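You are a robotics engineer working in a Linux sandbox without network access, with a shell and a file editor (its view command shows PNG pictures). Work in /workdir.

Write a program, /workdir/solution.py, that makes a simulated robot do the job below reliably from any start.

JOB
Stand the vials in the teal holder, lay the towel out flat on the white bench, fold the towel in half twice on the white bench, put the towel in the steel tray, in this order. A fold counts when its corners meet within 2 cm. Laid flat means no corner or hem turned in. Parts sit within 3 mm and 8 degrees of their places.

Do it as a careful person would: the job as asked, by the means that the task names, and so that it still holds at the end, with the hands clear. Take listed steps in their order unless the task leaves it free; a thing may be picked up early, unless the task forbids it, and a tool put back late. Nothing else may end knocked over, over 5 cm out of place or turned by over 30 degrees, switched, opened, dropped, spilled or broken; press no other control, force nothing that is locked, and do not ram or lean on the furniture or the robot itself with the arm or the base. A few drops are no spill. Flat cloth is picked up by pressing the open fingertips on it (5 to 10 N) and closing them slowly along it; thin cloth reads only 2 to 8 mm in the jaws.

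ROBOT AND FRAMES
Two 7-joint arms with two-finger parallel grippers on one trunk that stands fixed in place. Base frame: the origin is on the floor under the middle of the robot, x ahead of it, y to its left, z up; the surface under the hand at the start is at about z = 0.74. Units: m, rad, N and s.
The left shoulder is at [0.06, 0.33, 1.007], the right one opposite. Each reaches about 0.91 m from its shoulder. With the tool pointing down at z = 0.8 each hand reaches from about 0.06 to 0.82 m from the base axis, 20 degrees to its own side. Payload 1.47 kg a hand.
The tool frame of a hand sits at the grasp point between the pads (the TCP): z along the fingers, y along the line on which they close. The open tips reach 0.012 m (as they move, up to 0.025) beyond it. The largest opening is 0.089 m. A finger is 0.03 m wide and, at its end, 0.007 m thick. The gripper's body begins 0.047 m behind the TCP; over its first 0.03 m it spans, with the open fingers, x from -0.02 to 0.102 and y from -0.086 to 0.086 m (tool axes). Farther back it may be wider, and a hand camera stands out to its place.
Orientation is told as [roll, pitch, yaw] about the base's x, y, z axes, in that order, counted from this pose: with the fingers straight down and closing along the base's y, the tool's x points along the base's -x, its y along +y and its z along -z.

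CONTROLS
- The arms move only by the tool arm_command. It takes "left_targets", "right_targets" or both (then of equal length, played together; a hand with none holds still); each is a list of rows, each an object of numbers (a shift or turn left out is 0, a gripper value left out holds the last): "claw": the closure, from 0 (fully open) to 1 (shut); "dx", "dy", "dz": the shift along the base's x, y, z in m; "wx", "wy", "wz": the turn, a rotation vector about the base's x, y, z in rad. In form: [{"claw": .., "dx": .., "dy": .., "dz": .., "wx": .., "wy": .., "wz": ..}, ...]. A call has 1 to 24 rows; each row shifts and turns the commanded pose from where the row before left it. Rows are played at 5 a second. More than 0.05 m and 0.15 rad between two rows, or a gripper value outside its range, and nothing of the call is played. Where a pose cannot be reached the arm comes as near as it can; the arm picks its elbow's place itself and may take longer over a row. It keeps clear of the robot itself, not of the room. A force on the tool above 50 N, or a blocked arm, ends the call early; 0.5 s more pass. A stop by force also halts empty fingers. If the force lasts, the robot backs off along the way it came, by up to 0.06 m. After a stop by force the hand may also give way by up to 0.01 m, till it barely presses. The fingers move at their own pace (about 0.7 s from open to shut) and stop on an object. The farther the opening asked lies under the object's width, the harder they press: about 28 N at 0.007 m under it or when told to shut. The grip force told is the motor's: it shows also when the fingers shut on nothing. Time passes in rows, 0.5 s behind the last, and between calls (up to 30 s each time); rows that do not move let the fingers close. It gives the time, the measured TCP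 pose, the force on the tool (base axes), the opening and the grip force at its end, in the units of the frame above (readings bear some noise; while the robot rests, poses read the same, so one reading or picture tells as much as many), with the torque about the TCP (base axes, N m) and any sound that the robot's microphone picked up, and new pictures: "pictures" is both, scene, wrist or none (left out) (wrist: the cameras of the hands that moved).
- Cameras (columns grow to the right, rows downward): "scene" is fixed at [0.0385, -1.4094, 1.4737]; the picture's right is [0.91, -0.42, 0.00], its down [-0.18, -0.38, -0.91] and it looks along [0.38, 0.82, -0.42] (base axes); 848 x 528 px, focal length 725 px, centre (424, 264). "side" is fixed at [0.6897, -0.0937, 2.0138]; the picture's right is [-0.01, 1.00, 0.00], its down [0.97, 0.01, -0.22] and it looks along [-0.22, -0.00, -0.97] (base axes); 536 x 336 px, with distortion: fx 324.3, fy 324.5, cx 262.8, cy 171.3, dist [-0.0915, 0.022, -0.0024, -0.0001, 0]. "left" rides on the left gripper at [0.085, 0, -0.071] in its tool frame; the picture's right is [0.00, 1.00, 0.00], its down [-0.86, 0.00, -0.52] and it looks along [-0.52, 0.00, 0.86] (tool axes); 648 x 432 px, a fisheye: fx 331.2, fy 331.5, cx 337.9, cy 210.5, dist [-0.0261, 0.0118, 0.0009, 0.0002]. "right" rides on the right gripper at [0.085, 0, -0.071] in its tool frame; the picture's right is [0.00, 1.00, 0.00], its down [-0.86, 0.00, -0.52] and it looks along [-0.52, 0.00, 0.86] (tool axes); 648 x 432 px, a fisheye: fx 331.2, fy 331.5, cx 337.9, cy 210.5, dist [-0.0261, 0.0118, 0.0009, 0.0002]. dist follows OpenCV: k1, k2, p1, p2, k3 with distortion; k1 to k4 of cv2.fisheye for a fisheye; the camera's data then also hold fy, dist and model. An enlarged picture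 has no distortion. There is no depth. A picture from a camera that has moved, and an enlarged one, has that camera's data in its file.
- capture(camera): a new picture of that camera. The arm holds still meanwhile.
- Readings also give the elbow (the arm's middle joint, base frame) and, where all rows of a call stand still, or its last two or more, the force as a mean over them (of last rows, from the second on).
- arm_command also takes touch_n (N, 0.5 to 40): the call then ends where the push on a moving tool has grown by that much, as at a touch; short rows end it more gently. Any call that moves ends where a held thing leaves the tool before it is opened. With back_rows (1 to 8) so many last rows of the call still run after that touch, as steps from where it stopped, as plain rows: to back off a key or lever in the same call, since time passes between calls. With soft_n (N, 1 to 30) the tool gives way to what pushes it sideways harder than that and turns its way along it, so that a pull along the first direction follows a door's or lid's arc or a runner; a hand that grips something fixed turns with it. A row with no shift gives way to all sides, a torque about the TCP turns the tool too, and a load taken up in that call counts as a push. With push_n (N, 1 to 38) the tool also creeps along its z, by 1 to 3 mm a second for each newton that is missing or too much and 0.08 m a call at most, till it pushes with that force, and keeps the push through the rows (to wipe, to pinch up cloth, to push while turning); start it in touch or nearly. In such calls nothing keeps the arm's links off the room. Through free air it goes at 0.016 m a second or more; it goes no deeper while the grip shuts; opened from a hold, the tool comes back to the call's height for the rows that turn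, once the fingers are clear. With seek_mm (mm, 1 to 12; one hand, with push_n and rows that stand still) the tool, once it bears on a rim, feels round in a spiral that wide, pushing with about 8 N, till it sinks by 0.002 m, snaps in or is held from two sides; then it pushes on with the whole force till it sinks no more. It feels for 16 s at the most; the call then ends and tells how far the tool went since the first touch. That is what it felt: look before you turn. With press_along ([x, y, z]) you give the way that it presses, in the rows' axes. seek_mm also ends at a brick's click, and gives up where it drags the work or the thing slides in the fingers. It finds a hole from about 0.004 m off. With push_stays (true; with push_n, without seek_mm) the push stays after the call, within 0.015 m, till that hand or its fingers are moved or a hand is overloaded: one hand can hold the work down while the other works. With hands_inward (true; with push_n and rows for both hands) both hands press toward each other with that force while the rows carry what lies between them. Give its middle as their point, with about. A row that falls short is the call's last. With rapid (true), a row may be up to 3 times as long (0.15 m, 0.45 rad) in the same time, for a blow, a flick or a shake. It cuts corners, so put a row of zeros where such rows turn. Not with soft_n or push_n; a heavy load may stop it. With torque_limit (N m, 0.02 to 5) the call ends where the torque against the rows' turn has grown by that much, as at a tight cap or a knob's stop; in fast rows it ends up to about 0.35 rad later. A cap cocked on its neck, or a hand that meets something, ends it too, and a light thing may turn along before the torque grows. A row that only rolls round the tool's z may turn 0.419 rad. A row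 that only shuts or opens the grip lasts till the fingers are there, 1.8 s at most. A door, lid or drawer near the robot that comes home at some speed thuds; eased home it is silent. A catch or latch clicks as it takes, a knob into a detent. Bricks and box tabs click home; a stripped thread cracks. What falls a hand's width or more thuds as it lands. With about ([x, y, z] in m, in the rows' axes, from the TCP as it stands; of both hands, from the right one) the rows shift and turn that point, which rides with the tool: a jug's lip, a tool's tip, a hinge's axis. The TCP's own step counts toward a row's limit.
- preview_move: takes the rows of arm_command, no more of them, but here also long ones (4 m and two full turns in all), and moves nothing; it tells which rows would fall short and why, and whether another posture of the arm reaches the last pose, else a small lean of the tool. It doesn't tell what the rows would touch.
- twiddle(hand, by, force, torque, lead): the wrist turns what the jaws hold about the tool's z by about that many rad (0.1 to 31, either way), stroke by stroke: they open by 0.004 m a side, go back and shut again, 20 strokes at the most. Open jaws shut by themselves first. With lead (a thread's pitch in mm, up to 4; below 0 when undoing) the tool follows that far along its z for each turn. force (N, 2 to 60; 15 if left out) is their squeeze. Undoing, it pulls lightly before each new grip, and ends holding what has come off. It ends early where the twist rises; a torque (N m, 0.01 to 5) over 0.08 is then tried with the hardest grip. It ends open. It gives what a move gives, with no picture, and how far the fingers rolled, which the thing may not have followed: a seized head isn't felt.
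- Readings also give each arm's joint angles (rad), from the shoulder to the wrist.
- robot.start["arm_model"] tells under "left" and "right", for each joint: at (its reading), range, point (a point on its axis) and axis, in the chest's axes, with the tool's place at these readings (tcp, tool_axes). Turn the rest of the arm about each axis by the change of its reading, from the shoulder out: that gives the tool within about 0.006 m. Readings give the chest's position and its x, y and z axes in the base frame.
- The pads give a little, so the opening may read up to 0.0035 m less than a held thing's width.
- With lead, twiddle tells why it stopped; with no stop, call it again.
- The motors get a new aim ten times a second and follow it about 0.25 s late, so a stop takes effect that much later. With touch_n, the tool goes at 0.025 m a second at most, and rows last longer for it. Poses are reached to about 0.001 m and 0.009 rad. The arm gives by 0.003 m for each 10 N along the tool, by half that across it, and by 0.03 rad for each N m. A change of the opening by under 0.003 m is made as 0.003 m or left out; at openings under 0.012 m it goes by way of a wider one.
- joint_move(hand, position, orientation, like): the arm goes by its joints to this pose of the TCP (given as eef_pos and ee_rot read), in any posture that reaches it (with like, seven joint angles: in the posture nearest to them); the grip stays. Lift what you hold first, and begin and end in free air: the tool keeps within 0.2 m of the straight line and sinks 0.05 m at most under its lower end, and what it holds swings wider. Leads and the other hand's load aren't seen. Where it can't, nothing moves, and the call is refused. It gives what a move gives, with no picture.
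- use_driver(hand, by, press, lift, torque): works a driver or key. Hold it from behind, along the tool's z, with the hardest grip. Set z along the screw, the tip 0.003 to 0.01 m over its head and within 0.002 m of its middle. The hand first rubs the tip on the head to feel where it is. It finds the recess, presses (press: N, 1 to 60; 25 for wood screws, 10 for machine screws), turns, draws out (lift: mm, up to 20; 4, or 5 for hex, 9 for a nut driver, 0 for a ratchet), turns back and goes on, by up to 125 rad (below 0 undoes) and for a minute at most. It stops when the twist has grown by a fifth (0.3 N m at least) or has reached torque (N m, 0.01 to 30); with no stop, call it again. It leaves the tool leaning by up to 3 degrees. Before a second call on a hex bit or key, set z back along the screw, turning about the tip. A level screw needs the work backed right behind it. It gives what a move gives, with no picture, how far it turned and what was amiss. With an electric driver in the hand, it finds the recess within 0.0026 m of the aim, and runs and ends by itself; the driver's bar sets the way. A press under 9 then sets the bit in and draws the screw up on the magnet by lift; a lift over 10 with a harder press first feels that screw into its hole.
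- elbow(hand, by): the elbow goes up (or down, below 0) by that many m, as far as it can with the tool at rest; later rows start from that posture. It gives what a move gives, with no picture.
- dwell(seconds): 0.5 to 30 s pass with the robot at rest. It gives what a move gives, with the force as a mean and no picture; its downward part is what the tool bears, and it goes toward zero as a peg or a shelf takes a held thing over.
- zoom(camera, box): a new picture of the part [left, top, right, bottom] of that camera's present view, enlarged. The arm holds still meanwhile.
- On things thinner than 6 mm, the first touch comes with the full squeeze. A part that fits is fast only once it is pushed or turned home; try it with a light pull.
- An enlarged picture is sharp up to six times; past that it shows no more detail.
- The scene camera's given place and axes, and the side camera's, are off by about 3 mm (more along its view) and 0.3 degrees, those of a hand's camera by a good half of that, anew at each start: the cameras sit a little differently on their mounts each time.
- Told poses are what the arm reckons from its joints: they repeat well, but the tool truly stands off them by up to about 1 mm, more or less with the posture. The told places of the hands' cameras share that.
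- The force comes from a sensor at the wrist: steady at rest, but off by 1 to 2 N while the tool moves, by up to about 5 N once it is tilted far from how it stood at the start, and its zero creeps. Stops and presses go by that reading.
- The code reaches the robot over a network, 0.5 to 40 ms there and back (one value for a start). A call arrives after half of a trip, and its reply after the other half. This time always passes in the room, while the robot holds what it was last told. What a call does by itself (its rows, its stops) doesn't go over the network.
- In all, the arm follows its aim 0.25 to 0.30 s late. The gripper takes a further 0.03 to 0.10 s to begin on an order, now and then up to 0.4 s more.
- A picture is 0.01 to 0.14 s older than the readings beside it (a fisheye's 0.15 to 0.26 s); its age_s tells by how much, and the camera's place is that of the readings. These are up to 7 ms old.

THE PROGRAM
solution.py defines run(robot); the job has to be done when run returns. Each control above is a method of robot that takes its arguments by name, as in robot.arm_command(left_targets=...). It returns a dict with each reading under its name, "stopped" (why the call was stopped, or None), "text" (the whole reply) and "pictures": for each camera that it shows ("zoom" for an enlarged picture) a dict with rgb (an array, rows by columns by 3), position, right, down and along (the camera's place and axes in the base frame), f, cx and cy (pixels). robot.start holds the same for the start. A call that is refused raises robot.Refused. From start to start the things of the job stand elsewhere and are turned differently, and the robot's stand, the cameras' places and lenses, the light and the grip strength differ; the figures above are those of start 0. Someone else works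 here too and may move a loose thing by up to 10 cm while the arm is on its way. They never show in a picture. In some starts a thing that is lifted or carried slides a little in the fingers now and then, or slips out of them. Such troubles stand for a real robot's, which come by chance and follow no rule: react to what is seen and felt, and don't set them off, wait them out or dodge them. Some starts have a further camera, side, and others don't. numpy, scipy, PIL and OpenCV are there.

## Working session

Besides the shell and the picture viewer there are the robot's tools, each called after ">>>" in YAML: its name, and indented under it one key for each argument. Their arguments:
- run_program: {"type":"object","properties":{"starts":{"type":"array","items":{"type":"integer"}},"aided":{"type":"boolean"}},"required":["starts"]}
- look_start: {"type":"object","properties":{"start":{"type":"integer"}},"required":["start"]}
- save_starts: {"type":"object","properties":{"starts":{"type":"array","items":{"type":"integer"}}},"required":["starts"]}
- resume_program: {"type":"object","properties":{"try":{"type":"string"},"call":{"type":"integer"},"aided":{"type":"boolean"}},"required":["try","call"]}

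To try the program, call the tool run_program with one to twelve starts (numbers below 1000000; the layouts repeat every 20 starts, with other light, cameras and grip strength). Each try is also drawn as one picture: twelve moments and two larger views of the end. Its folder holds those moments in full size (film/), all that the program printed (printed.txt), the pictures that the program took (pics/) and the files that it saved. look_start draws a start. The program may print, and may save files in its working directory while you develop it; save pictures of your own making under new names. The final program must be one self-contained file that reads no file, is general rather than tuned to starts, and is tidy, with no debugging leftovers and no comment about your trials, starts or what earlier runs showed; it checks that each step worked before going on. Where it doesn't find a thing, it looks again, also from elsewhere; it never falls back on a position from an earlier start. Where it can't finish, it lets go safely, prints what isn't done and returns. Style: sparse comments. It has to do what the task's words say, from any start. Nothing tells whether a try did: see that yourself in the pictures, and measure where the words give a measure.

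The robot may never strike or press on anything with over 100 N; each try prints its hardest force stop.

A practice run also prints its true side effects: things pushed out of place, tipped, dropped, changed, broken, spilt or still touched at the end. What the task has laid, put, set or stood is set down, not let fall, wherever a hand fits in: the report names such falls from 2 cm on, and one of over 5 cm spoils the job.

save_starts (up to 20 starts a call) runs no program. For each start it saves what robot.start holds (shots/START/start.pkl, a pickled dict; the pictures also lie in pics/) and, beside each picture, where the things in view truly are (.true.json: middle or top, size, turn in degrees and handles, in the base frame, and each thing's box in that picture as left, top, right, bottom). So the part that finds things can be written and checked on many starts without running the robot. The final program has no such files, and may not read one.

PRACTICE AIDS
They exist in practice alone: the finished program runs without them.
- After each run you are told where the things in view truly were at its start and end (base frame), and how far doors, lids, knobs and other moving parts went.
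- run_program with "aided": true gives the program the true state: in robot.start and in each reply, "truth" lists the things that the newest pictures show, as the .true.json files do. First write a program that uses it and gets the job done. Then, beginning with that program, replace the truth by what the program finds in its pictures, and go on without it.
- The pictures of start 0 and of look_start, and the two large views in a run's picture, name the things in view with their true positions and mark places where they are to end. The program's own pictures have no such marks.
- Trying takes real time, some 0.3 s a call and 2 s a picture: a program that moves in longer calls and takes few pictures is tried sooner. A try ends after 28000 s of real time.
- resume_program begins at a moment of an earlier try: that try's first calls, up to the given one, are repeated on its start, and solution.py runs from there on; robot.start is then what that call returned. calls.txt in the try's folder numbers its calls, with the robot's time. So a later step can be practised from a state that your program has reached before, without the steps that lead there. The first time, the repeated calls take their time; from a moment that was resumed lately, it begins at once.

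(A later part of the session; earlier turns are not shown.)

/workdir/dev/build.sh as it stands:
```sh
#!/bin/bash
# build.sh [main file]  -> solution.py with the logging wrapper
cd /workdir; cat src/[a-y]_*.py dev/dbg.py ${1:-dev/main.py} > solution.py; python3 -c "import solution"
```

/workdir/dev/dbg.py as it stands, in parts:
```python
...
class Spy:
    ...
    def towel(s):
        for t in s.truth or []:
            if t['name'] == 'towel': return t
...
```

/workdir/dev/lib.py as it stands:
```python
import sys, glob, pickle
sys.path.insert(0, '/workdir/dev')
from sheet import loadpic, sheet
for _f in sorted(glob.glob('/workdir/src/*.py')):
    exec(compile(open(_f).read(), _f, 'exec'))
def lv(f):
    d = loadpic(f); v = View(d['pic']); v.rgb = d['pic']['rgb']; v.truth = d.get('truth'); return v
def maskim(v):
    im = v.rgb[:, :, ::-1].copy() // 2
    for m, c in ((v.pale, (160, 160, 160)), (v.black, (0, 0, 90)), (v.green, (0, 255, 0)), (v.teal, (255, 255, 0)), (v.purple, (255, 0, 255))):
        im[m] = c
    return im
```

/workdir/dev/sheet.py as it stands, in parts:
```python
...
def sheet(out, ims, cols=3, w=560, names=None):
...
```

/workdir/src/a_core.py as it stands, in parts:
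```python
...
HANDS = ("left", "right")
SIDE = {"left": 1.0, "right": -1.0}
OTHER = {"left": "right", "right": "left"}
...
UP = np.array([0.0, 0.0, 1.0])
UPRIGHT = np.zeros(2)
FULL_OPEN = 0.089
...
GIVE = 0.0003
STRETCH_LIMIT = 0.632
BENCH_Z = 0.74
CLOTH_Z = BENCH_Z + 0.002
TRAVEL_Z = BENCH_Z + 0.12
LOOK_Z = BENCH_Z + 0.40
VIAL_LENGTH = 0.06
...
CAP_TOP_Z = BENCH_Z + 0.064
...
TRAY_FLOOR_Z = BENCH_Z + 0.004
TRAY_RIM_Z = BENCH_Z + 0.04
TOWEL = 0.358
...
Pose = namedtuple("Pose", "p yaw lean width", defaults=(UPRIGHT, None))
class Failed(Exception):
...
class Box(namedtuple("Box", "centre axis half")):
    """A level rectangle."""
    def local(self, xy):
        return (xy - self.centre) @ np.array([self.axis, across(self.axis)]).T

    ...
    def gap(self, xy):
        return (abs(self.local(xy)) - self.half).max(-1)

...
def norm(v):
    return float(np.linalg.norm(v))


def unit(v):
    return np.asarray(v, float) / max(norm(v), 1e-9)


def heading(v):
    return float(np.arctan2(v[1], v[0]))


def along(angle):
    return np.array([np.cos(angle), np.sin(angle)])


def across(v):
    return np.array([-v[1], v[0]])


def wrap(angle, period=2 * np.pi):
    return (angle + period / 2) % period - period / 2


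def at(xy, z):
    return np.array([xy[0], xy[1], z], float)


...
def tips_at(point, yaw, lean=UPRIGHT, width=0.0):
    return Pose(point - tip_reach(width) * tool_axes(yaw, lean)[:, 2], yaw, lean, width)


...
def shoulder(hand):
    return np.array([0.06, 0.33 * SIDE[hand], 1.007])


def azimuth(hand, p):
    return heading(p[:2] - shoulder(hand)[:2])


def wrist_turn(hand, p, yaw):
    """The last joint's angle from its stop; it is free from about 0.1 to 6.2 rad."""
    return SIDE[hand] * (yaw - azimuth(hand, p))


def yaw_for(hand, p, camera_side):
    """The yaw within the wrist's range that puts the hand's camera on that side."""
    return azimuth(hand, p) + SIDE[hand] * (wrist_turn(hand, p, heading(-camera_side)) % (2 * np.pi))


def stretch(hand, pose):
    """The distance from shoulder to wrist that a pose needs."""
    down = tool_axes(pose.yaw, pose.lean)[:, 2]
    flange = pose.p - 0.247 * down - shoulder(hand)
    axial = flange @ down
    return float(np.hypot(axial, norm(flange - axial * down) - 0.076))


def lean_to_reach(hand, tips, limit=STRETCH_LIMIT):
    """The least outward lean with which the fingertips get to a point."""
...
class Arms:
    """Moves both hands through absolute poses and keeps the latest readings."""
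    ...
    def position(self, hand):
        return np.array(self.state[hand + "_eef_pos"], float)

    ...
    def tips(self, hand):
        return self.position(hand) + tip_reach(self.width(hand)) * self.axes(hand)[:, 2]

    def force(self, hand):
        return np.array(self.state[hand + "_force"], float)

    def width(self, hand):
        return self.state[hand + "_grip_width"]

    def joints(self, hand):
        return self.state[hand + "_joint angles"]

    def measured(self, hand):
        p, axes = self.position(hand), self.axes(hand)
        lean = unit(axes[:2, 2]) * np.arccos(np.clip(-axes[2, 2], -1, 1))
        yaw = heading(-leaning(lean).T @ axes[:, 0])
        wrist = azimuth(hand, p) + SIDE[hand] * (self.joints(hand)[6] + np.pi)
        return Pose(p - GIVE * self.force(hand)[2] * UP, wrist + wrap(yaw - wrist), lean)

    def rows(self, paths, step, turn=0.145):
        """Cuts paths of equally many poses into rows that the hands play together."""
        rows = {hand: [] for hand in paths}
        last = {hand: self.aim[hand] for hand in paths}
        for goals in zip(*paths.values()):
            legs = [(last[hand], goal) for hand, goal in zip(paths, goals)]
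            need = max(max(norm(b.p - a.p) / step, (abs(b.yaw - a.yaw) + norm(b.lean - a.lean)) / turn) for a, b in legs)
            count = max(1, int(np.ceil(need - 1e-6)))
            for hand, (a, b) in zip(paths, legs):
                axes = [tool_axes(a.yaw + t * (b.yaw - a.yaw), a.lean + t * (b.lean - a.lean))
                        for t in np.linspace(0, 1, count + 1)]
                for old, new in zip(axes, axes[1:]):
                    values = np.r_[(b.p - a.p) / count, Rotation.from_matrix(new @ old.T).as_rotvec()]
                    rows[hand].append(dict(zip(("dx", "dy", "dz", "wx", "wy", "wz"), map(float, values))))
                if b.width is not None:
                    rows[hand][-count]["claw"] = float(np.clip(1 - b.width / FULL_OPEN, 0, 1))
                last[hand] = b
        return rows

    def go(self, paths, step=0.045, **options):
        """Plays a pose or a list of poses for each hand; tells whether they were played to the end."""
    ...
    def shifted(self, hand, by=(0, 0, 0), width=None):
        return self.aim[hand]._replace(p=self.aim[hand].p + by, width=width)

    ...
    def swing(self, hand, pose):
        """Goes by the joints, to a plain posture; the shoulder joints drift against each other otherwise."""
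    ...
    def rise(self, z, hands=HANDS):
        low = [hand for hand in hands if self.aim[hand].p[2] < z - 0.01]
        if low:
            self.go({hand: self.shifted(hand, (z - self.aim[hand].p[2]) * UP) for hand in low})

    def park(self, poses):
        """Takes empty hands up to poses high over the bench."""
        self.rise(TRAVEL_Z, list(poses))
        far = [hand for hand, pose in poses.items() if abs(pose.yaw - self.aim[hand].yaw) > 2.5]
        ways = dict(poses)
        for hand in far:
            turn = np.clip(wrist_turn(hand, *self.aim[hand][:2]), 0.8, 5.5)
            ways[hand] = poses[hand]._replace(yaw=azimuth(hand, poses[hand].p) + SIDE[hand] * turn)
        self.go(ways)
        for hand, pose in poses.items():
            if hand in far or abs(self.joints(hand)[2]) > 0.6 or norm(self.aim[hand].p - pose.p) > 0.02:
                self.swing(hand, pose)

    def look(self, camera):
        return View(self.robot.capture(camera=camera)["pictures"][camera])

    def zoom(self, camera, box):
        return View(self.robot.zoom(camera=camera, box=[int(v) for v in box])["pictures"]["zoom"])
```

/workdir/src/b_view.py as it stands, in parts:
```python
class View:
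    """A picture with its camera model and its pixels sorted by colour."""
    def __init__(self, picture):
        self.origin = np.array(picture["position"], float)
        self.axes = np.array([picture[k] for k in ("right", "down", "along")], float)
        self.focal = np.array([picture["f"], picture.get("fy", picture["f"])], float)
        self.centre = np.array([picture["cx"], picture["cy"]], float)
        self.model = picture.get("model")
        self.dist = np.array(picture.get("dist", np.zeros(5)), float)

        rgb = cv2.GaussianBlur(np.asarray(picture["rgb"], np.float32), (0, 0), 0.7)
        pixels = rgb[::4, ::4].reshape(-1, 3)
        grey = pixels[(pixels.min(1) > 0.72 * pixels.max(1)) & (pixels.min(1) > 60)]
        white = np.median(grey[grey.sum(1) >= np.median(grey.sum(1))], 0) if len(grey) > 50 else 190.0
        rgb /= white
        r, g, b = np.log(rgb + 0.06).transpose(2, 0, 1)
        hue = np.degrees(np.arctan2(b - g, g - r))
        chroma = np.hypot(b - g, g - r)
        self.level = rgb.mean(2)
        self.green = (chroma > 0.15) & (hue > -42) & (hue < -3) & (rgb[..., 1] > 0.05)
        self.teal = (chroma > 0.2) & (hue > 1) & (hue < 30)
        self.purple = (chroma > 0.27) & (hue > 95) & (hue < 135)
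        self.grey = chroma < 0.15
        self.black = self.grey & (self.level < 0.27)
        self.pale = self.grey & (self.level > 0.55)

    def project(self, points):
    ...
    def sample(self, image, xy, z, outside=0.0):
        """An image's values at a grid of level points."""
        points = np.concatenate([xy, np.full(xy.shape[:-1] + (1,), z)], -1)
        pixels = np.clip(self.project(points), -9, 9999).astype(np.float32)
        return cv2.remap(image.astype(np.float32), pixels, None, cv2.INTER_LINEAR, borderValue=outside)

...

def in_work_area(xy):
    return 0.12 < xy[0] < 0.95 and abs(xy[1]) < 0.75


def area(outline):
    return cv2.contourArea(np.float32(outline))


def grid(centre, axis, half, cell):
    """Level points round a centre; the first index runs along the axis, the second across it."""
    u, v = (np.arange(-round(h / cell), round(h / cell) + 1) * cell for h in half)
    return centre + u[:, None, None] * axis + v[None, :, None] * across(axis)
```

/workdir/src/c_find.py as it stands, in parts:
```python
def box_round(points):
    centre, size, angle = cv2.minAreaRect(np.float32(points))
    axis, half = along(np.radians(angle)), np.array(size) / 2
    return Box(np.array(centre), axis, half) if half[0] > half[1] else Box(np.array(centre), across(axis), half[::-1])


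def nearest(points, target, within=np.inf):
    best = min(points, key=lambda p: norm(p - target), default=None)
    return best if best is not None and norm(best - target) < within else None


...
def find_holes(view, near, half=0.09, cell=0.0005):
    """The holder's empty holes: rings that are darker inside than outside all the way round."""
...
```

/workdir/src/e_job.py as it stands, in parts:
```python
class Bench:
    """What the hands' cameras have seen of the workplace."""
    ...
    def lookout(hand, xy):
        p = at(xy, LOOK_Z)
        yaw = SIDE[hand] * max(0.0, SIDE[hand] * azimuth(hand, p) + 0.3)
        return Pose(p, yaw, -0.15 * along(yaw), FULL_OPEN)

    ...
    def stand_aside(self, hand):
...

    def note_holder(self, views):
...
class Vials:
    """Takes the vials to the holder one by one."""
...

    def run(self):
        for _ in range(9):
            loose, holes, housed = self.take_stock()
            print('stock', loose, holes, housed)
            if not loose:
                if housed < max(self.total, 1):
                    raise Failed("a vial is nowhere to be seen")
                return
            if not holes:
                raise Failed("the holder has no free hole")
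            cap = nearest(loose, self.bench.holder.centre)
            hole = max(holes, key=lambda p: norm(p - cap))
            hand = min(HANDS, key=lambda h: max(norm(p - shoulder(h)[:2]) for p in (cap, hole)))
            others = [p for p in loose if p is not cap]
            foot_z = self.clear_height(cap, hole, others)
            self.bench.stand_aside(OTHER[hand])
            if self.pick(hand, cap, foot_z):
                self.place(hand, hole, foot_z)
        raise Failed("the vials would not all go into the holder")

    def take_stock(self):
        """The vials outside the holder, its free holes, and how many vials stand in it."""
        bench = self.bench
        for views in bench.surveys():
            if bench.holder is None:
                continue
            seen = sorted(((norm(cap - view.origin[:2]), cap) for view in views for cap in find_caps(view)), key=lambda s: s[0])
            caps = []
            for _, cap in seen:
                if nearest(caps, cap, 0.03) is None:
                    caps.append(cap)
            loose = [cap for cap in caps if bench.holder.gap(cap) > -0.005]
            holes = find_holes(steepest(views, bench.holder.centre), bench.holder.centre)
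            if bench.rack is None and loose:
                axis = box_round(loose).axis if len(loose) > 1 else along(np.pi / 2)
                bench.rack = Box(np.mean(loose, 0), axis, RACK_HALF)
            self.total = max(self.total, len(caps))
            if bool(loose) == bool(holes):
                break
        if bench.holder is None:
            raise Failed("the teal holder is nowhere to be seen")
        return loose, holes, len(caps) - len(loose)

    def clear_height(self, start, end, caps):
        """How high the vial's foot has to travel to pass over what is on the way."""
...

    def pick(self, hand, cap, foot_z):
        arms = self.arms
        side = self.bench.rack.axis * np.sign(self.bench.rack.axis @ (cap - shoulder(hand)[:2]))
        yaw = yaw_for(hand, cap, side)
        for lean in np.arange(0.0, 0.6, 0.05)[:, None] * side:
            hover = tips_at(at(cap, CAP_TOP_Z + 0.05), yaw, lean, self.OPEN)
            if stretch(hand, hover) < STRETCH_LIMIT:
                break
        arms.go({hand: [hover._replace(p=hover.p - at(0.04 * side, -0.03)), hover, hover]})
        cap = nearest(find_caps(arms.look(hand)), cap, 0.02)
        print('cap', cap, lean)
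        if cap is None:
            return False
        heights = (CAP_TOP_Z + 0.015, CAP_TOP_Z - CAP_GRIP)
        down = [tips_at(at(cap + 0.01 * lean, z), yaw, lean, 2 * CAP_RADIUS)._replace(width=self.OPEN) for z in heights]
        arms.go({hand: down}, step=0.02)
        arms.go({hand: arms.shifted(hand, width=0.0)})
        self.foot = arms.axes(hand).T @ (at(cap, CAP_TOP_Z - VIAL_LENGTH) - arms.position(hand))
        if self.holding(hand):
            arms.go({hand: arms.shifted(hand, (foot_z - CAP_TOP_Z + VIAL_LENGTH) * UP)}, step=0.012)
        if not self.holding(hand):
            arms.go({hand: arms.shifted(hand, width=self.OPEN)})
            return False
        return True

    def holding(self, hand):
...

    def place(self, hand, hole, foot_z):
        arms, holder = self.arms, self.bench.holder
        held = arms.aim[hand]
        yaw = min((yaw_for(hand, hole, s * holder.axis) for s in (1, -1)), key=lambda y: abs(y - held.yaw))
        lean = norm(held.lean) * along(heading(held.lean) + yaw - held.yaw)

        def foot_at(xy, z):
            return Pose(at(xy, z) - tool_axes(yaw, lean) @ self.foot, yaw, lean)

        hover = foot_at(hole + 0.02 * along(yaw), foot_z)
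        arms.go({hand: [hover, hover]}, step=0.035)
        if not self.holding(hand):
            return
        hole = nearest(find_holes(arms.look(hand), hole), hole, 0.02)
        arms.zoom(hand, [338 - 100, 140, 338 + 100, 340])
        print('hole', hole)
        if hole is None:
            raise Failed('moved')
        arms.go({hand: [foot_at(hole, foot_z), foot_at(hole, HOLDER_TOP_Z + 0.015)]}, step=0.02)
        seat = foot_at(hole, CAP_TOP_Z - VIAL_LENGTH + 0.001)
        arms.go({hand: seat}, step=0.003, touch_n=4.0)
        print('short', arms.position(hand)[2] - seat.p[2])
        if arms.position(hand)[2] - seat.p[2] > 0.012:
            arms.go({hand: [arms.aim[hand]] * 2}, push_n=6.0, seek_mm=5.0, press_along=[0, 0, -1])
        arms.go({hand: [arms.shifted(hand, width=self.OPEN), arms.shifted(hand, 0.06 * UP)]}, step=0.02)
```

View /workdir/view/s.png

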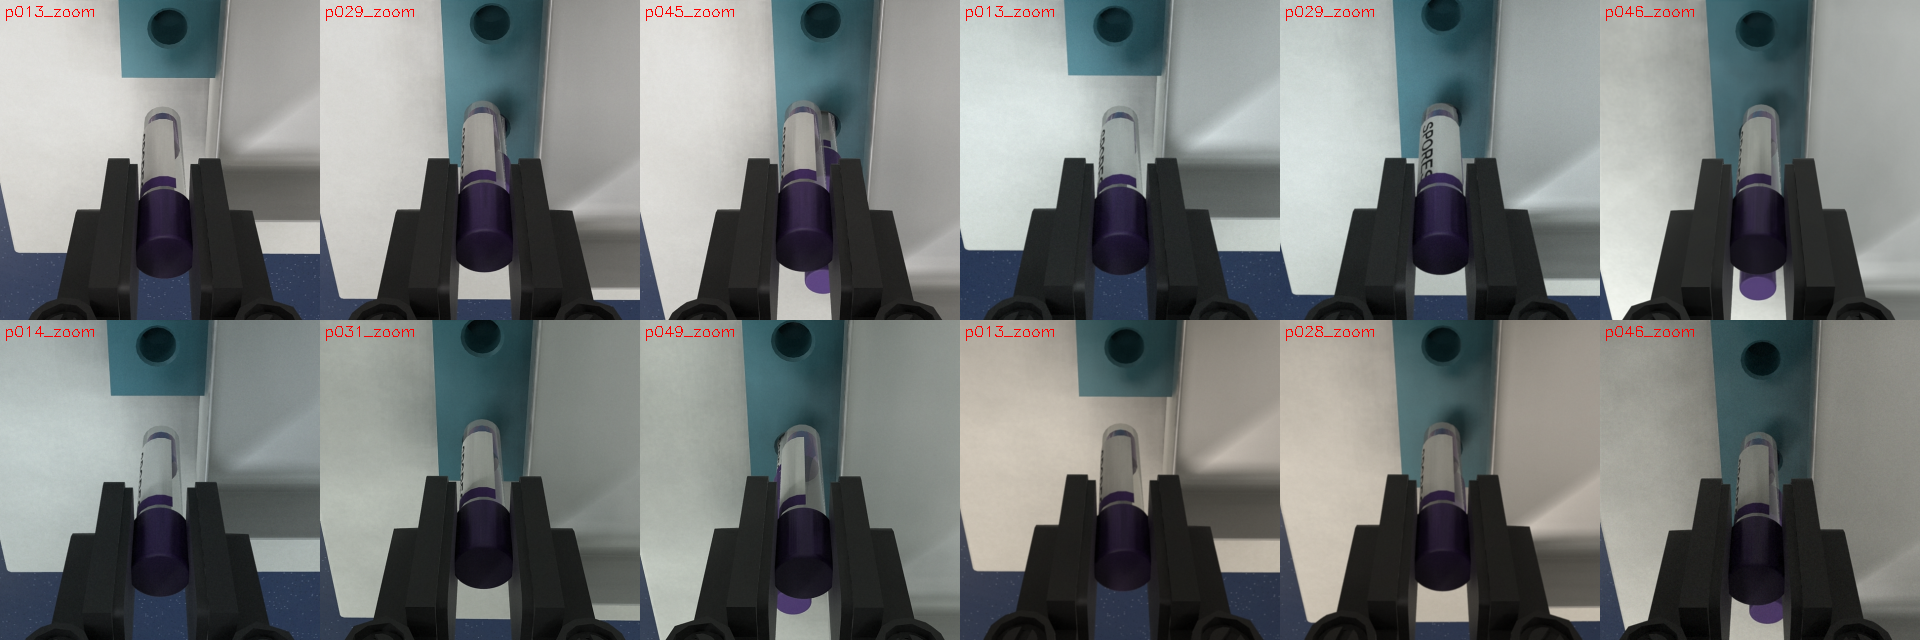

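```bash
cd /workdir && python3 - <<'EOF'
s = open('src/a_core.py').read()
s = s.replace('''    def rows(self, paths, step, turn=0.145):''', '''    def rows(self, paths, step):''')
s = s.replace('''            need = max(''', '''            turn = 0.145 if any(norm(b.p - a.p) + norm(a.lean) + norm(b.lean) for a, b in legs) else 0.41
            need = max(''')
a = s.index("    def park(")
b = s.index("    def look(")
s = s[:a] + '''    def roll(self, yaws):
        """Makes the larger part of a long turn on the spot, where the wrist is quickest."""
        paths = {}
        for hand, yaw in yaws.items():
            aim = self.aim[hand]._replace(lean=UPRIGHT)
            yaw = azimuth(hand, aim.p) + SIDE[hand] * np.clip(wrist_turn(hand, aim.p, yaw), 0.7, 5.6)
            if abs(yaw - aim.yaw) > 1.2:
                paths[hand] = [aim, aim._replace(yaw=yaw)]
        if paths:
            self.go(paths)

    def park(self, poses):
        """Takes empty hands up to poses high over the bench and well apart."""
        self.rise(TRAVEL_Z, list(poses))
        far = {hand: pose for hand, pose in poses.items() if abs(pose.yaw - self.aim[hand].yaw) > 2.0}
        if far:
            self.go({hand: pose._replace(lean=UPRIGHT, yaw=self.aim[hand].yaw + azimuth(hand, pose.p) - azimuth(hand, self.aim[hand].p))
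                     if hand in far else pose for hand, pose in poses.items()})
            self.roll({hand: pose.yaw for hand, pose in far.items()})
        self.go({hand: [pose, pose] for hand, pose in poses.items()})
        for hand, pose in poses.items():
            if abs(self.joints(hand)[2]) > 0.9 or norm(self.aim[hand].p - pose.p) > 0.02:
                self.swing(hand, pose)

    def sync(self, hands=HANDS):
        """Reckons the next move from where the hands are, not from where they were sent."""
        for hand in hands:
            self.aim[hand] = self.measured(hand)

''' + s[b:]
open('src/a_core.py','w').write(s)

s = open('src/b_view.py').read()
s = s.replace('''        self.black = self.grey & (self.level < 0.27)
        self.pale = self.grey & (self.level > 0.55)
''', '''        self.clear = ~grown(shrunk(self.grey & (self.level < 0.27), 4), 9)
        self.clear[int(0.92 * len(rgb)):] = False
''')
s = s.replace('''def in_work_area''', '''def grown(mask, cells):
    return cv2.dilate(np.uint8(mask), np.ones((2 * cells + 1,) * 2, np.uint8)) > 0


def shrunk(mask, cells):
    return ~grown(~mask, cells)


def in_work_area''')
open('src/b_view.py','w').write(s)
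EOF
cat >> src/c_find.py <<'EOF'


CELL = 0.002
PLAN = grid(np.array([0.56, 0.0]), along(0.0), (0.44, 0.72), CELL)
Corner = namedtuple("Corner", "p out angle")


def on_plan(image, xy):
    index = np.clip(np.rint((xy - PLAN[0, 0]) / CELL).astype(int), 0, np.array(image.shape) - 1)
    return image[index[..., 0], index[..., 1]]


def mosaic(views, masks, z):
    """Masks of several views on one plan of the bench, and which part of the plan was seen."""
    total = weight = 0.0
    for view, mask in zip(views, masks):
        cast = view.sample(np.dstack([mask & view.clear, view.clear]), PLAN, z)
        nearness = (((PLAN - view.origin[:2]) ** 2).sum(2) + 0.05) ** -3
        total, weight = total + nearness * cast[..., 0], weight + nearness * cast[..., 1]
    return total > 0.5 * weight, weight > 0


class Cloth:
    """The towel's outline from above, anticlockwise."""

    def __init__(self, outline, whole):
        self.outline, self.whole = outline, whole
        self.box = box_round(outline)
        self.share = area(outline) / TOWEL ** 2
        self.quad = self.fit_quad()
        self.sides = np.linalg.norm(np.roll(self.quad, -1, 0) - self.quad, axis=1)
        self.missing = np.array([np.linalg.norm(outline - p, axis=1).min() for p in self.quad])

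    def fit_quad(self):
        """The corners in which lines through the four edges meet."""
        corners, lines = self.box.corners(), []
        self.ragged = 0.0
        for a, b in zip(corners, np.roll(corners, -1, 0)):
            u, v = Box(a, unit(b - a), None).local(self.outline).T
            edge = (abs(u / norm(b - a) - 0.5) < 0.38) & (v < 0.5 * self.box.half.min())
            slope, offset = np.polyfit(u[edge], v[edge], 1) if edge.sum() > 9 else (0.0, 0.0)
            self.ragged = max(self.ragged, np.max(abs(v - slope * u - offset)[edge], initial=0.0))
            normal = across(unit(b - a)) - np.clip(slope, -0.4, 0.4) * unit(b - a)
            lines.append(np.r_[normal, normal @ a + offset])
        pairs = np.stack([np.roll(lines, 1, 0), lines], 1)
        return np.linalg.solve(pairs[..., :2], pairs[..., 2:])[..., 0]

    def edge(self, out):
        """The two ends of the edge that faces that way."""
        i = np.argmax((self.quad + np.roll(self.quad, -1, 0)) @ out)
        return self.quad[i], self.quad[(i + 1) % 4]

    def corners(self):
        """The outline's sharp outer points."""
        before, after = (np.roll(self.outline, k, 0) - self.outline for k in (13, -13))
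        angles = (np.arctan2(before[:, 1], before[:, 0]) - np.arctan2(after[:, 1], after[:, 0])) % (2 * np.pi)
        found = []
        for i in np.argsort(angles):
            if angles[i] > 2.6:
                break
            if all(norm(self.outline[i] - c.p) > 0.035 for c in found):
                body = self.outline[np.linalg.norm(self.outline - self.outline[i], axis=1) < 0.045]
                found.append(Corner(self.outline[i], unit(self.outline[i] - body.mean(0)), angles[i]))
        return found


def find_towel(views, z=CLOTH_Z):
    green, seen = mosaic(views, [view.green for view in views], z)
    green = cv2.medianBlur(np.uint8(shrunk(grown(green, 1), 1)), 3)
    contour = max(cv2.findContours(green, cv2.RETR_EXTERNAL, cv2.CHAIN_APPROX_NONE)[0], key=cv2.contourArea, default=None)
    if contour is None or cv2.contourArea(contour) * CELL ** 2 < 0.06 * TOWEL ** 2:
        return None
    outline = PLAN[contour[:, 0, 1], contour[:, 0, 0]]
    if cv2.contourArea(np.float32(outline), True) < 0:
        outline = outline[::-1]
    tangents = np.roll(outline, -2, 0) - np.roll(outline, 2, 0)
    outline = outline + tangents[:, ::-1] * [0.15, -0.15]
    return Cloth(outline, on_plan(shrunk(seen, 3), outline).mean() > 0.98)


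def find_clutter(views):
    """Where the plan shows anything but bare bench top or towel: things, edges, the seam to the next bench."""
    def marked(view):
        level = np.uint8(np.clip(view.level * 170, 0, 255))
        return ~view.grey | (view.level < 0.4) | (level < 0.85 * cv2.medianBlur(level, 15))

    clutter, seen = mosaic(views, [grown(marked(view), 1) & ~grown(shrunk(view.green, 2), 16) for view in views], BENCH_Z)
    return clutter | ~seen


def find_edge(view, middle, out, half_length, reach=0.035):
    """How far beyond a point the towel ends along a direction; None if its edge does not show there."""
    strip = grid(middle, out, (reach, half_length), 0.0005)
    green, clear = np.moveaxis(view.sample(np.dstack([view.green, view.clear]), strip, CLOTH_Z), 2, 0)
    balance = np.cumsum((2 * green - 1) * clear, axis=0)
    shows = (balance.max(0) > 10) & (balance.max(0) - balance[-1] > 10)
    return np.median(balance.argmax(0)[shows] + 1) * 0.0005 - reach if shows.mean() > 0.5 else None


def find_corner(view, corner, out, outer):
    """A square corner seen from close by, where the edges facing out and outer meet."""
    shifts = [find_edge(view, corner - 0.03 * b, a, 0.015) for a, b in ((out, outer), (outer, out))]
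    return None if None in shifts else corner + shifts[0] * out + shifts[1] * outer


def find_tip(view, tip, out):
    cells = grid(tip, out, (0.03, 0.02), 0.001)
    points = cells[shrunk(view.sample(view.green, cells, CLOTH_Z + 0.003) > 0.5, 1)]
    if len(points) < 60:
        return None
    depth = (points - tip) @ out
    end = points[depth > depth.max() - 0.015].mean(0)
    return end + (depth.max() + 0.002 - (end - tip) @ out) * out if depth.max() < 0.025 else None
EOF
python3 - <<'EOF'
s = open('/workdir/src/e_job.py').read()
a = s.index("    def run(self):"); b = s.index("    def take_stock")
s = s[:a] + '''    def run(self):
        for _ in range(7):
            loose, holes, housed = self.take_stock()
            print('stock', loose, holes, housed)
            if not loose:
                if housed < max(self.total, 1):
                    raise Failed("a vial is nowhere to be seen")
                return
            if not holes:
                raise Failed("the holder has no free hole")
            loose.sort(key=lambda cap: norm(cap - self.bench.holder.centre))
            holes.sort(key=lambda hole: -norm(hole - loose[0]))
            hand = min(HANDS, key=lambda h: max(norm(p - shoulder(h)[:2]) for p in loose + holes))
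            self.bench.stand_aside(OTHER[hand])
            for i, (cap, hole) in enumerate(zip(loose, holes)):
                foot_z = self.clear_height(cap, hole, loose[i + 1:] + self.housed)
                if not (self.pick(hand, cap, foot_z) and self.place(hand, hole, foot_z)):
                    break
        raise Failed("the vials would not all go into the holder")

''' + s[b:]
s = s.replace('''        return loose, holes, len(caps) - len(loose)''', '''        self.housed = [cap for cap in caps if bench.holder.gap(cap) <= -0.005]
        return loose, holes, len(caps) - len(loose)''')
s = s.replace('''        arms.go({hand: down}, step=0.02)
''', '''        arms.sync([hand])
        arms.go({hand: down}, step=0.02)
''')
s = s.replace('''- arms.position(hand))
        if self.holding''', '''- arms.position(hand)) * [1, 0, 1]
        self.home = cap
        if self.holding''')
s = s.replace("return Pose(p, yaw, -0.15 * along(yaw), FULL_OPEN)", "return Pose(p, yaw, -0.15 * along(yaw), 0.014)")
a = s.index("        hover = foot_at(hole + 0.02")
s = s[:a] + '''        past = 0.02
        for _ in range(4):
            hover = foot_at(hole + past * along(yaw), foot_z)
            arms.rise(hover.p[2], [hand])
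            arms.go({hand: [hover, hover]}, step=0.035)
            if not self.holding(hand):
                return False
            found = nearest(find_holes(arms.look(hand), hole, 0.13), hole)
            print('hole', found)
            if found is not None and past > 0 and norm(found - hole) < 0.015:
                return self.insert(hand, foot_at(found, CAP_TOP_Z - VIAL_LENGTH))
            hole, past = (hole, -0.08) if found is None else (found, 0.02)
            foot_z = CAP_TOP_Z + 0.015
        raise Failed('moved')

    def insert(self, hand, seat):
        arms = self.arms

        def above(height):
            return seat._replace(p=seat.p + height * UP)

        arms.sync([hand])
        arms.go({hand: [above(arms.aim[hand].p[2] - seat.p[2]), above(0.03), above(0.03)]}, step=0.02)
        arms.sync([hand])
        for _ in range(3):
            arms.go({hand: [above(min(0.027, arms.aim[hand].p[2] - seat.p[2])), above(0.001)]}, step=0.003, touch_n=5.0)
            print('short', arms.position(hand) - seat.p)
            if arms.position(hand)[2] - seat.p[2] < 0.008:
                break
        else:
            arms.go({hand: [arms.aim[hand]] * 2}, push_n=6.0, seek_mm=5.0, press_along=[0, 0, -1])
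        arms.go({hand: [arms.shifted(hand, width=self.OPEN), arms.shifted(hand, 0.06 * UP)]}, step=0.02)
        return True
'''
open('/workdir/src/e_job.py','w').write(s)
EOF
cat > src/f_towel.py <<'EOF'


# width: the jaws' opening; bite: how much cloth they gather; tilt: lets the outer finger down to the bench
Pinch = namedtuple("Pinch", "width bite inset tilt press")
TIP = Pinch(0.04, 0.0, 0.017, 0.0, 6.5)
ONE_LAYER = Pinch(0.036, 0.022, 0.013, 0.03, 7.0)
TWO_LAYERS = Pinch(0.04, 0.028, 0.012, 0.08, 8.0)
FOUR_LAYERS = Pinch(0.05, 0.038, 0.012, 0.12, 8.0)
Grip = namedtuple("Grip", "corner out outer pinch")


def grip_point(grip):
    pinch = grip.pinch
    return grip.corner - pinch.inset * grip.outer + (pinch.width / 2 - pinch.bite if pinch.bite else 0) * grip.out


def edge_grips(ends, out, pinch):
    """Grips for the two ends of an edge, given by hand."""
    axis = unit(ends["left"] - ends["right"])
    out = across(axis) * np.sign(across(axis) @ out)
    return {hand: Grip(ends[hand], out, SIDE[hand] * axis, pinch) for hand in HANDS}


def by_hand(a, b, key=lambda p: p[1]):
    return dict(zip(HANDS, sorted((a, b), key=key, reverse=True)))


class Towel:
    AHEAD = along(0.0)

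    def __init__(self, arms, bench):
        self.arms, self.bench = arms, bench
        self.clutter = find_clutter(bench.views)
        self.cloth = find_towel(bench.views)
        self.just_held = []

    def look(self, z=CLOTH_Z):
        near = self.cloth.box.centre if self.cloth else np.array([0.5, 0.0])
        for shift in (0.0, 0.0, 0.25, -0.25):
            self.look_at(near + [0.0, shift], z)
            if self.cloth and self.cloth.whole:
                return
            if self.cloth:
                near = self.cloth.box.centre
        if not self.cloth:
            raise Failed("the towel is nowhere to be seen")

    def look_at(self, xy, z=CLOTH_Z):
        poses = {}
        for hand in HANDS:
            side = np.array([0.0, SIDE[hand]])
            offset = np.array([max(xy[0], 0.36), np.clip(xy[1], -0.3, 0.3)]) + 0.15 * side - shoulder(hand)[:2]
            p = at(shoulder(hand)[:2] + min(norm(offset), 0.56) * unit(offset), LOOK_Z)
            poses[hand] = Pose(p, yaw_for(hand, p, side), UPRIGHT, 0.014)
        self.arms.park(poses)
        views = [self.arms.look(hand) for hand in HANDS]
        self.cloth = c = find_towel(views, z)
        if c: print('cloth share %.3f whole %d ragged %.3f' % (c.share, c.whole, c.ragged), 'sides', c.sides.round(3), 'missing', c.missing.round(3), 'quad', c.quad.round(3).tolist())
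        note(self)

    def clearance(self):
        """For each point of the plan, half the side of the largest free square round it."""
        blocked = self.clutter.copy()
        for box in (self.bench.tray, self.bench.holder, self.bench.rack):
            if box:
                blocked |= box.gap(PLAN) < 0
        return cv2.distanceTransform(np.uint8(~blocked), cv2.DIST_C, 3) * CELL

    def free_spot(self):
        score = 4 * np.minimum(self.clearance() - TOWEL / 2, 0.045) - np.linalg.norm(PLAN - [0.5, 0.0], axis=2)
        return PLAN.reshape(-1, 2)[score.argmax()]

    def holds(self, hand):
        return self.arms.width(hand) > 0.0007

    def choose_yaws(self, grips):
        """Yaws that keep the wrists in range and the cameras out of the other hand's way."""
        def cost(yaws):
            total, bodies = 0.0, []
            for (hand, grip), yaw in zip(grips.items(), yaws):
                total += abs(yaw - self.arms.aim[hand].yaw) + 20 * (abs(wrist_turn(hand, grip.corner, yaw) - np.pi) > 2.9)
                bodies.append(grip_point(grip) - np.linspace(0, 0.06, 4)[:, None] * along(yaw))
            if len(bodies) == 2:
                total += 1000 * max(0.0, 0.115 - np.linalg.norm(bodies[0][:, None] - bodies[1], axis=2).min())
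            return total

        options = [[yaw_for(hand, grip.corner, s * grip.outer) for s in (1, -1)] for hand, grip in grips.items()]
        return dict(zip(grips, min(itertools.product(*options), key=cost)))

    def take(self, grips, yaws=None):
        """Pinches the towel at these grips after a close look; gives the grips as taken, or None."""
        arms = self.arms
        yaws = yaws or self.choose_yaws(grips)

        def pose(hand, height):
            grip = grips[hand]
            point = at(grip_point(grip), BENCH_Z + height + (grip.pinch.width / 2 + 0.004) * grip.pinch.tilt)
            outward = grip.outer * np.sign(grip.outer @ along(azimuth(hand, point)))
            for angle in np.arange(0.0, 0.4, 0.03):
                lean = angle * outward - grip.pinch.tilt * grip.out
                if stretch(hand, tips_at(at(point, BENCH_Z), yaws[hand], lean)) < STRETCH_LIMIT:
                    break
            return tips_at(point + 0.01 * angle * UP, yaws[hand], lean, grip.pinch.width)

        arms.roll(yaws)
        if not arms.go({hand: [pose(hand, 0.14), pose(hand, 0.085), pose(hand, 0.085)] for hand in grips}):
            return None
        grips = dict(grips)
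        for hand, grip in grips.items():
            view = arms.look(hand)
            corner = find_corner(view, grip.corner, grip.out, grip.outer) if grip.pinch.bite else find_tip(view, grip.corner, grip.outer)
            print('take', hand, grip.corner, corner, round(yaws[hand], 2))
            if corner is None:
                return None
            grips[hand] = grip._replace(corner=corner)
        arms.sync(grips)
        if not arms.go({hand: [pose(hand, height) for height in (0.05, 0.02, 0.009, 0.004, 0.001)] for hand in grips}):
            return None
        for _ in range(3):
            excess = {hand: arms.force(hand)[2] - grip.pinch.press for hand, grip in grips.items()}
            if max(map(abs, excess.values())) < 1.8:
                break
            arms.go({hand: arms.shifted(hand, excess[hand] * GIVE * UP) for hand in grips})
        peek(self, 'pressed')
        arms.go({hand: [arms.shifted(hand, width=share * grip.pinch.width) for share in (0.65, 0.33, 0.0)]
                 for hand, grip in grips.items()})
        peek(self, 'closed')
        return grips

    def let_go(self, hands, width=0.045, sweep=(0.0, 0.0)):
        arms = self.arms
        peek(self, 'release')
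        arms.go({hand: [arms.shifted(hand, width=width), arms.shifted(hand), arms.shifted(hand, 0.008 * UP),
                        arms.shifted(hand, at(sweep, 0.02)), arms.shifted(hand, at(sweep, 0.11))] for hand in hands})

    def is_flat(self):
        cloth = self.cloth
        return (cloth.share > 0.95 and abs(cloth.sides - TOWEL).max() < 0.012
                and cloth.missing.max() < 0.008 and cloth.ragged < 0.008)

    def spread(self):
        self.look()
        for _ in range(CYCLES):
            self.hang_and_lay(self.choose_grips())
            self.look_at(self.free_spot())
            if not (self.cloth and self.cloth.whole):
                self.look()
            if self.is_flat():
                return
        raise Failed("the towel would not lie flat")

    def choose_grips(self):
        """Two points of the outline that are likely to be corners of the towel, best the ends of one hem."""
        cloth = self.cloth

        def is_hem(a, b):
            u, v = Box(a.p, unit(b.p - a.p), None).local(cloth.outline).T
            return abs(norm(a.p - b.p) - TOWEL + 0.015) < 0.03 and min(v.max(), -v.min()) < 0.025

        def merit(pair):
            a, b = pair
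            blunt = sum(max(0.0, c.angle - 1.7) for c in pair)
            again = all(nearest(self.just_held, c.p, 0.06) is not None for c in pair)
            far = sum(max(0.0, norm(c.p - shoulder(h)[:2]) - 0.69) for h, c in by_hand(a, b, lambda c: c.p[1]).items())
            abreast = abs(unit(a.p - b.p)[1])
            return 1.5 * is_hem(a, b) + 4 * min(norm(a.p - b.p), 0.3) - 2 * blunt - 0.6 * again - 15 * far + 0.5 * abreast

        print('corners', [(c.p.round(3).tolist(), round(c.angle, 2)) for c in cloth.corners()])
        pairs = [pair for pair in itertools.combinations(cloth.corners(), 2) if norm(pair[0].p - pair[1].p) > 0.17]
        a, b = max(pairs, key=merit)
        print('pair', a, b, is_hem(a, b))
        if is_hem(a, b):
            return edge_grips(by_hand(a.p, b.p), a.p - cloth.outline.mean(0), ONE_LAYER)
        return {hand: Grip(c.p, across(c.out), c.out, TIP) for hand, c in by_hand(a, b, lambda c: c.p[1]).items()}

    def hang_and_lay(self, grips):
        """Hangs the towel between the hands, draws it taut and trails it out on the bench."""
        arms = self.arms
        grips = self.take(grips)
        if not grips:
            return
        spot = self.free_spot()
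        print('spot', spot)
        span = (arms.tips("left") - arms.tips("right"))[:2]
        middle = (arms.tips("left") + arms.tips("right"))[:2] / 2
        turn = wrap(np.pi / 2 - heading(span))
        first = {hand: arms.aim[hand].yaw for hand in HANDS}
        last = {hand: SIDE[hand] * np.pi * (0.5 if SIDE[hand] * (first[hand] + turn) < np.pi else 1.5) for hand in HANDS}

        def pair(xy, height, apart, t=1.0):
            poses = {}
            for hand in HANDS:
                point = at(xy + SIDE[hand] * apart / 2 * along(heading(span) + t * turn), BENCH_Z + height)
                poses[hand] = tips_at(point, first[hand] + t * (last[hand] - first[hand]), lean_to_reach(hand, point))
            return poses

        top, start = TOWEL + 0.005, spot - (TOWEL / 2 + 0.03) * self.AHEAD
        self.play([pair(middle, 0.06, norm(span), 0.0), pair((middle + spot) / 2, 0.24, norm(span), 0.5),
                   pair(spot - 0.1 * self.AHEAD, top, norm(span)), pair(start, top, norm(span))], 0.035)
        arms.go(pair(start, top, 0.43), step=0.003, touch_n=3.0)
        apart = norm(arms.tips("left") - arms.tips("right"))
        print('apart', apart, arms.force('left'), arms.force('right'), arms.width('left'), arms.width('right'))
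        apart -= 0.002
        peek(self, 'hang')
        end = spot + (TOWEL / 2 - (0.02 if apart < TOWEL else 0.05)) * self.AHEAD
        if apart > TOWEL:
            room = self.clearance()
            shifts = np.linspace(-0.1, 0.1, 21)[:, None] * across(self.AHEAD)
            gaps = np.minimum(*(on_plan(room, end + shifts + s * apart / 2 * across(self.AHEAD)) for s in (1, -1)))
            end = end + shifts[np.argmax(np.minimum(gaps, 0.08) - 0.1 * abs(shifts[:, 1]))]
        self.play([pair(start + t * (end - start), height, apart) for t, height in ((0.4, 0.2), (0.8, 0.05), (0.93, 0.018), (1.0, 0.006))], 0.03)
        self.just_held = [arms.tips(hand)[:2] for hand in HANDS]
        self.let_go(HANDS)

    def play(self, steps, step, **options):
        return self.arms.go({hand: [poses[hand] for poses in steps] for hand in steps[0]}, step, **options)

    def fold(self, out, pinch, left_end, yaws=None):
        """Carries the edge that faces out over to the opposite edge."""
        arms = self.arms
        ends, goals = (by_hand(*self.cloth.edge(s * out), lambda p: p @ left_end) for s in (1, -1))
        grips = self.take(edge_grips(ends, out, pinch), yaws)
        if not grips:
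            raise Failed('take')
        starts = {hand: arms.tips(hand)[:2] for hand in HANDS}
        span = starts["left"] - starts["right"]
        yaws = {hand: arms.aim[hand].yaw for hand in HANDS}

        def arc(t):
            axis = unit(goals["left"] - goals["right"])
            back = across(axis) * np.sign(across(axis) @ out)
            middle = (goals["left"] + goals["right"]) / 2 + pinch.bite * back
            poses = {}
            for hand in HANDS:
                end = middle + SIDE[hand] * (norm(span) / 2 + 0.001) * axis
                point = at(starts[hand] + (1 - np.cos(np.pi * t)) / 2 * (end - starts[hand]),
                           BENCH_Z + 0.005 + 0.04 * pinch.tilt + 0.13 * abs(np.sin(np.pi * t)) ** 1.3)
                poses[hand] = tips_at(point, yaws[hand], lean_to_reach(hand, point))
            return poses

        self.play([arc(t) for t in np.arange(1, 11) / 16], 0.045)
        for hand, grip in grips.items():
            corner = find_corner(arms.look(hand), goals[hand] + 0.01 * grip.out, -grip.out, grip.outer)
            print('goal', hand, goals[hand], corner, arms.width(hand))
            if corner is not None:
                goals[hand] = corner
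        note(self)
        self.play([arc(t) for t in np.arange(11, 17) / 16], 0.045)
        self.let_go(HANDS, 0.05, -SWEEP * out)
        self.look_at(self.cloth.box.centre)

    def fold_once(self):
        self.fold(self.AHEAD, ONE_LAYER, across(self.AHEAD))

    def fold_again(self):
        middle = self.cloth.box.centre
        far = "left" if middle[1] > 0.06 else "right"
        yaws = {hand: yaw_for(hand, middle, self.AHEAD if hand == far else -self.AHEAD) for hand in HANDS}
        out = across(self.AHEAD) * np.sign(middle[1] - self.bench.tray.centre[1])
        self.fold(out, TWO_LAYERS, self.AHEAD * SIDE[far], yaws)

    def stow(self):
        arms, tray = self.arms, self.bench.tray
        grips = self.take(edge_grips(by_hand(*self.cloth.edge(-self.AHEAD)), -self.AHEAD, FOUR_LAYERS))
        if not grips:
            raise Failed('take')
        span = (arms.tips("left") - arms.tips("right"))[:2]
        middle = (arms.tips("left") + arms.tips("right"))[:2] / 2
        ahead = along(wrap(heading(tray.axis), np.pi / 2))
        turn = wrap(heading(across(ahead)) - heading(span))
        yaws = {hand: arms.aim[hand].yaw for hand in HANDS}

        def pair(xy, z, t=1.0):
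            poses = {}
            for hand in HANDS:
                point = at(xy + SIDE[hand] * norm(span) / 2 * along(heading(span) + t * turn), z)
                poses[hand] = tips_at(point, yaws[hand] + t * turn, lean_to_reach(hand, point))
            return poses

        hang = TOWEL / 2 - FOUR_LAYERS.bite
        self.play([pair(middle + 0.01 * self.AHEAD, BENCH_Z + 0.07, 0.0)], 0.02)
        peek(self, 'lifted')
        top = TRAY_RIM_Z + hang + 0.03
        far, near = tray.centre + (TOWEL / 2 + 0.008) * ahead, tray.centre + (TOWEL / 2 - hang) * ahead
        self.play([pair(middle + 0.05 * self.AHEAD, BENCH_Z + 0.14, 0.0), pair(middle + 0.07 * self.AHEAD, top, 0.0),
                   pair((middle + tray.centre) / 2 + 0.035 * self.AHEAD, top, 0.5), pair(tray.centre, top),
                   pair(far, TRAY_FLOOR_Z + hang + 0.015)], 0.025)
        peek(self, 'hang')
        self.play([pair(far + t * (near - far), TRAY_FLOOR_Z + 0.008 + share * hang)
                   for t, share in ((0.1, 0.88), (0.4, 0.62), (0.7, 0.35), (0.92, 0.12), (1.0, 0.0))], 0.015)
        self.let_go(HANDS, 0.04)
        self.look_at(tray.centre, TRAY_FLOOR_Z + 0.004)
EOF
cat >> dev/dbg.py <<'EOF'

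CYCLES = 4; SWEEP = 0.0; PEEK = ()
def note(t):
    tw = t.arms.robot.towel()
    if tw:
        c = np.array(tw['own_corners']); d = [norm(c[i] - c[j]) for i in range(4) for j in range(i)]
        print('  TRUE n%d open %.2f top %.3f' % (t.arms.robot.n, tw['lies_open'], tw['top_z']), tw['own_corners'], 'd', (np.sort(d) * 1000).round().astype(int).tolist())
_scene = []
def peek(t, what):
    if what not in PEEK: return
    a = t.arms
    if what == 'hang':
        if not _scene: _scene.append(View(a.robot.start['pictures']['scene']) if 'scene' in (a.robot.start.get('pictures') or {}) else a.look('scene'))
        v = _scene[0]; p = (a.tips('left') + a.tips('right')) / 2; p[2] = (p[2] + .74) / 2
        u = v.project(p); k = 0.25 * v.focal[0] / norm(p - v.origin)
        try: a.zoom('scene', [max(0, u[0] - 1.2 * k), max(0, u[1] - k), min(v.level.shape[1], u[0] + 1.2 * k), min(v.level.shape[0], u[1] + k)])
        except a.robot.Refused: pass
    else:
        for h in HANDS: a.zoom(h, [338 - 150, 255 - 150, 338 + 150, 255 + 50])
    print('  peek', what, a.robot.n, [a.width(h) for h in HANDS]); note(t)
EOF
cat > dev/main_towel.py <<'EOF'

def run(robot):
    global PEEK
    PEEK = ('hang', 'lifted', 'release')
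    np.set_printoptions(precision=4, suppress=True, legacy='1.25')
    r = Spy(robot); a = Arms(r); b = Bench(a)
    try:
        v = Vials(a, b); v.take_stock()
        t = Towel(a, b)
        try: t.spread()
        except Failed as e:
            print('FAILED', e)
            if t.cloth.share < 0.88: raise
        print('== fold1'); t.fold_once()
        print('== fold2'); t.fold_again()
        print('== stow'); t.stow()
    except Failed as e:
        print('FAILED', e)
    print('real', _time.time() - r.t0)
EOF
dev/build.sh dev/main_towel.py
cat > /tmp/t1.py <<'EOF'
exec(open('/workdir/dev/lib.py').read())
import time
np.set_printoptions(precision=3, suppress=True, legacy='1.25')
ims=[]
for d in sorted(glob.glob('runs/016*')):
    vs=[lv(f) for f in sorted(glob.glob(d+'/p*.pkl'))[-2:]]
    t0=time.time()
    class A: pass
    b=Bench(None); b.views=vs; b.note_holder(vs)
    t=Towel(None,b); print(d, t.cloth.share, t.cloth.whole, t.free_spot(), time.time()-t0)
    print(t.choose_grips())
    im=np.uint8(np.dstack([t.clutter*255]*3)); 
    for p in t.cloth.outline: im[tuple(np.rint((p-PLAN[0,0])/CELL).astype(int))]=(0,255,0)
    ims+= [im, vs[0].rgb[:,:,::-1].copy()]
sheet('view/s.png', ims, 4, 480)
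EOF
python3 /tmp/t1.py
```

```text
runs/016_start0 0.2390612001596089 True [0.5 0. ] 0.3972198963165283
corners [([0.429, 0.067], 1.24), ([0.498, 0.335], 1.54), ([0.617, 0.204], 1.87), ([0.483, 0.077], 1.9), ([0.413, 0.109], 2.08), ([0.546, 0.127], 2.28), ([0.401, 0.178], 2.44)]
pair Corner(p=array([0.429, 0.067]), out=array([-0.557, -0.831]), angle=1.242343144644458) Corner(p=array([0.498, 0.335]), out=array([-0.181,  0.983]), angle=1.5398613141910316) False
{'left': Grip(corner=array([0.498, 0.335]), out=array([-0.983, -0.181]), outer=array([-0.181,  0.983]), pinch=Pinch(width=0.04, bite=0.0, inset=0.017, tilt=0.0, press=6.5)), 'right': Grip(corner=array([0.429, 0.067]), out=array([ 0.831, -0.557]), outer=array([-0.557, -0.831]), pinch=Pinch(width=0.04, bite=0.0, inset=0.017, tilt=0.0, press=6.5))}
runs/016_start1 0.23159174836937146 True [0.4  0.01] 0.3608121871948242
corners [([0.428, 0.163], 1.18), ([0.499, 0.427], 1.69), ([0.613, 0.302], 1.93), ([0.481, 0.177], 1.95), ([0.411, 0.208], 2.05), ([0.544, 0.229], 2.4), ([0.401, 0.272], 2.53)]
pair Corner(p=array([0.428, 0.163]), out=array([-0.52 , -0.854]), angle=1.1833844571544563) Corner(p=array([0.499, 0.427]), out=array([-0.094,  0.996]), angle=1.6858518517243573) False
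{'left': Grip(corner=array([0.499, 0.427]), out=array([-0.996, -0.094]), outer=array([-0.094,  0.996]), pinch=Pinch(width=0.04, bite=0.0, inset=0.017, tilt=0.0, press=6.5)), 'right': Grip(corner=array([0.428, 0.163]), out=array([ 0.854, -0.52 ]), outer=array([-0.52 , -0.854]), pinch=Pinch(width=0.04, bite=0.0, inset=0.017, tilt=0.0, press=6.5))}
runs/016_start19 0.24269954784613929 True [0.546 0.23 ] 0.36510133743286133
corners [([0.615, 0.452], 0.76), ([0.477, 0.219], 1.24), ([0.566, 0.489], 1.43), ([0.459, 0.262], 1.66), ([0.667, 0.356], 1.87), ([0.533, 0.233], 1.95), ([0.449, 0.338], 2.48), ([0.59, 0.285], 2.53), ([0.533, 0.469], 2.59)]
pair Corner(p=array([0.477, 0.219]), out=array([-0.496, -0.868]), angle=1.2417444618183588) Corner(p=array([0.566, 0.489]), out=array([0.051, 0.999]), angle=1.4257290317619227) False
{'left': Grip(corner=array([0.566, 0.489]), out=array([-0.999,  0.051]), outer=array([0.051, 0.999]), pinch=Pinch(width=0.04, bite=0.0, inset=0.017, tilt=0.0, press=6.5)), 'right': Grip(corner=array([0.477, 0.219]), out=array([ 0.868, -0.496]), outer=array([-0.496, -0.868]), pinch=Pinch(width=0.04, bite=0.0, inset=0.017, tilt=0.0, press=6.5))}
runs/016_start2 0.23375803783119237 True [0.416 0.026] 0.37393760681152344
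corners [([0.427, 0.167], 1.24), ([0.5, 0.431], 1.64), ([0.479, 0.177], 1.9), ([0.613, 0.306], 1.93), ([0.409, 0.209], 2.02), ([0.546, 0.233], 2.42), ([0.399, 0.278], 2.45), ([0.411, 0.325], 2.6)]
pair Corner(p=array([0.427, 0.167]), out=array([-0.52 , -0.854]), angle=1.242343144644458) Corner(p=array([0.5  , 0.431]), out=array([-0.022,  1.   ]), angle=1.6367826265316632) False
{'left': Grip(corner=array([0.5  , 0.431]), out=array([-1.   , -0.022]), outer=array([-0.022,  1.   ]), pinch=Pinch(width=0.04, bite=0.0, inset=0.017, tilt=0.0, press=6.5)), 'right': Grip(corner=array([0.427, 0.167]), out=array([ 0.854, -0.52 ]), outer=array([-0.52 , -0.854]), pinch=Pinch(width=0.04, bite=0.0, inset=0.017, tilt=0.0, press=6.5))}
```

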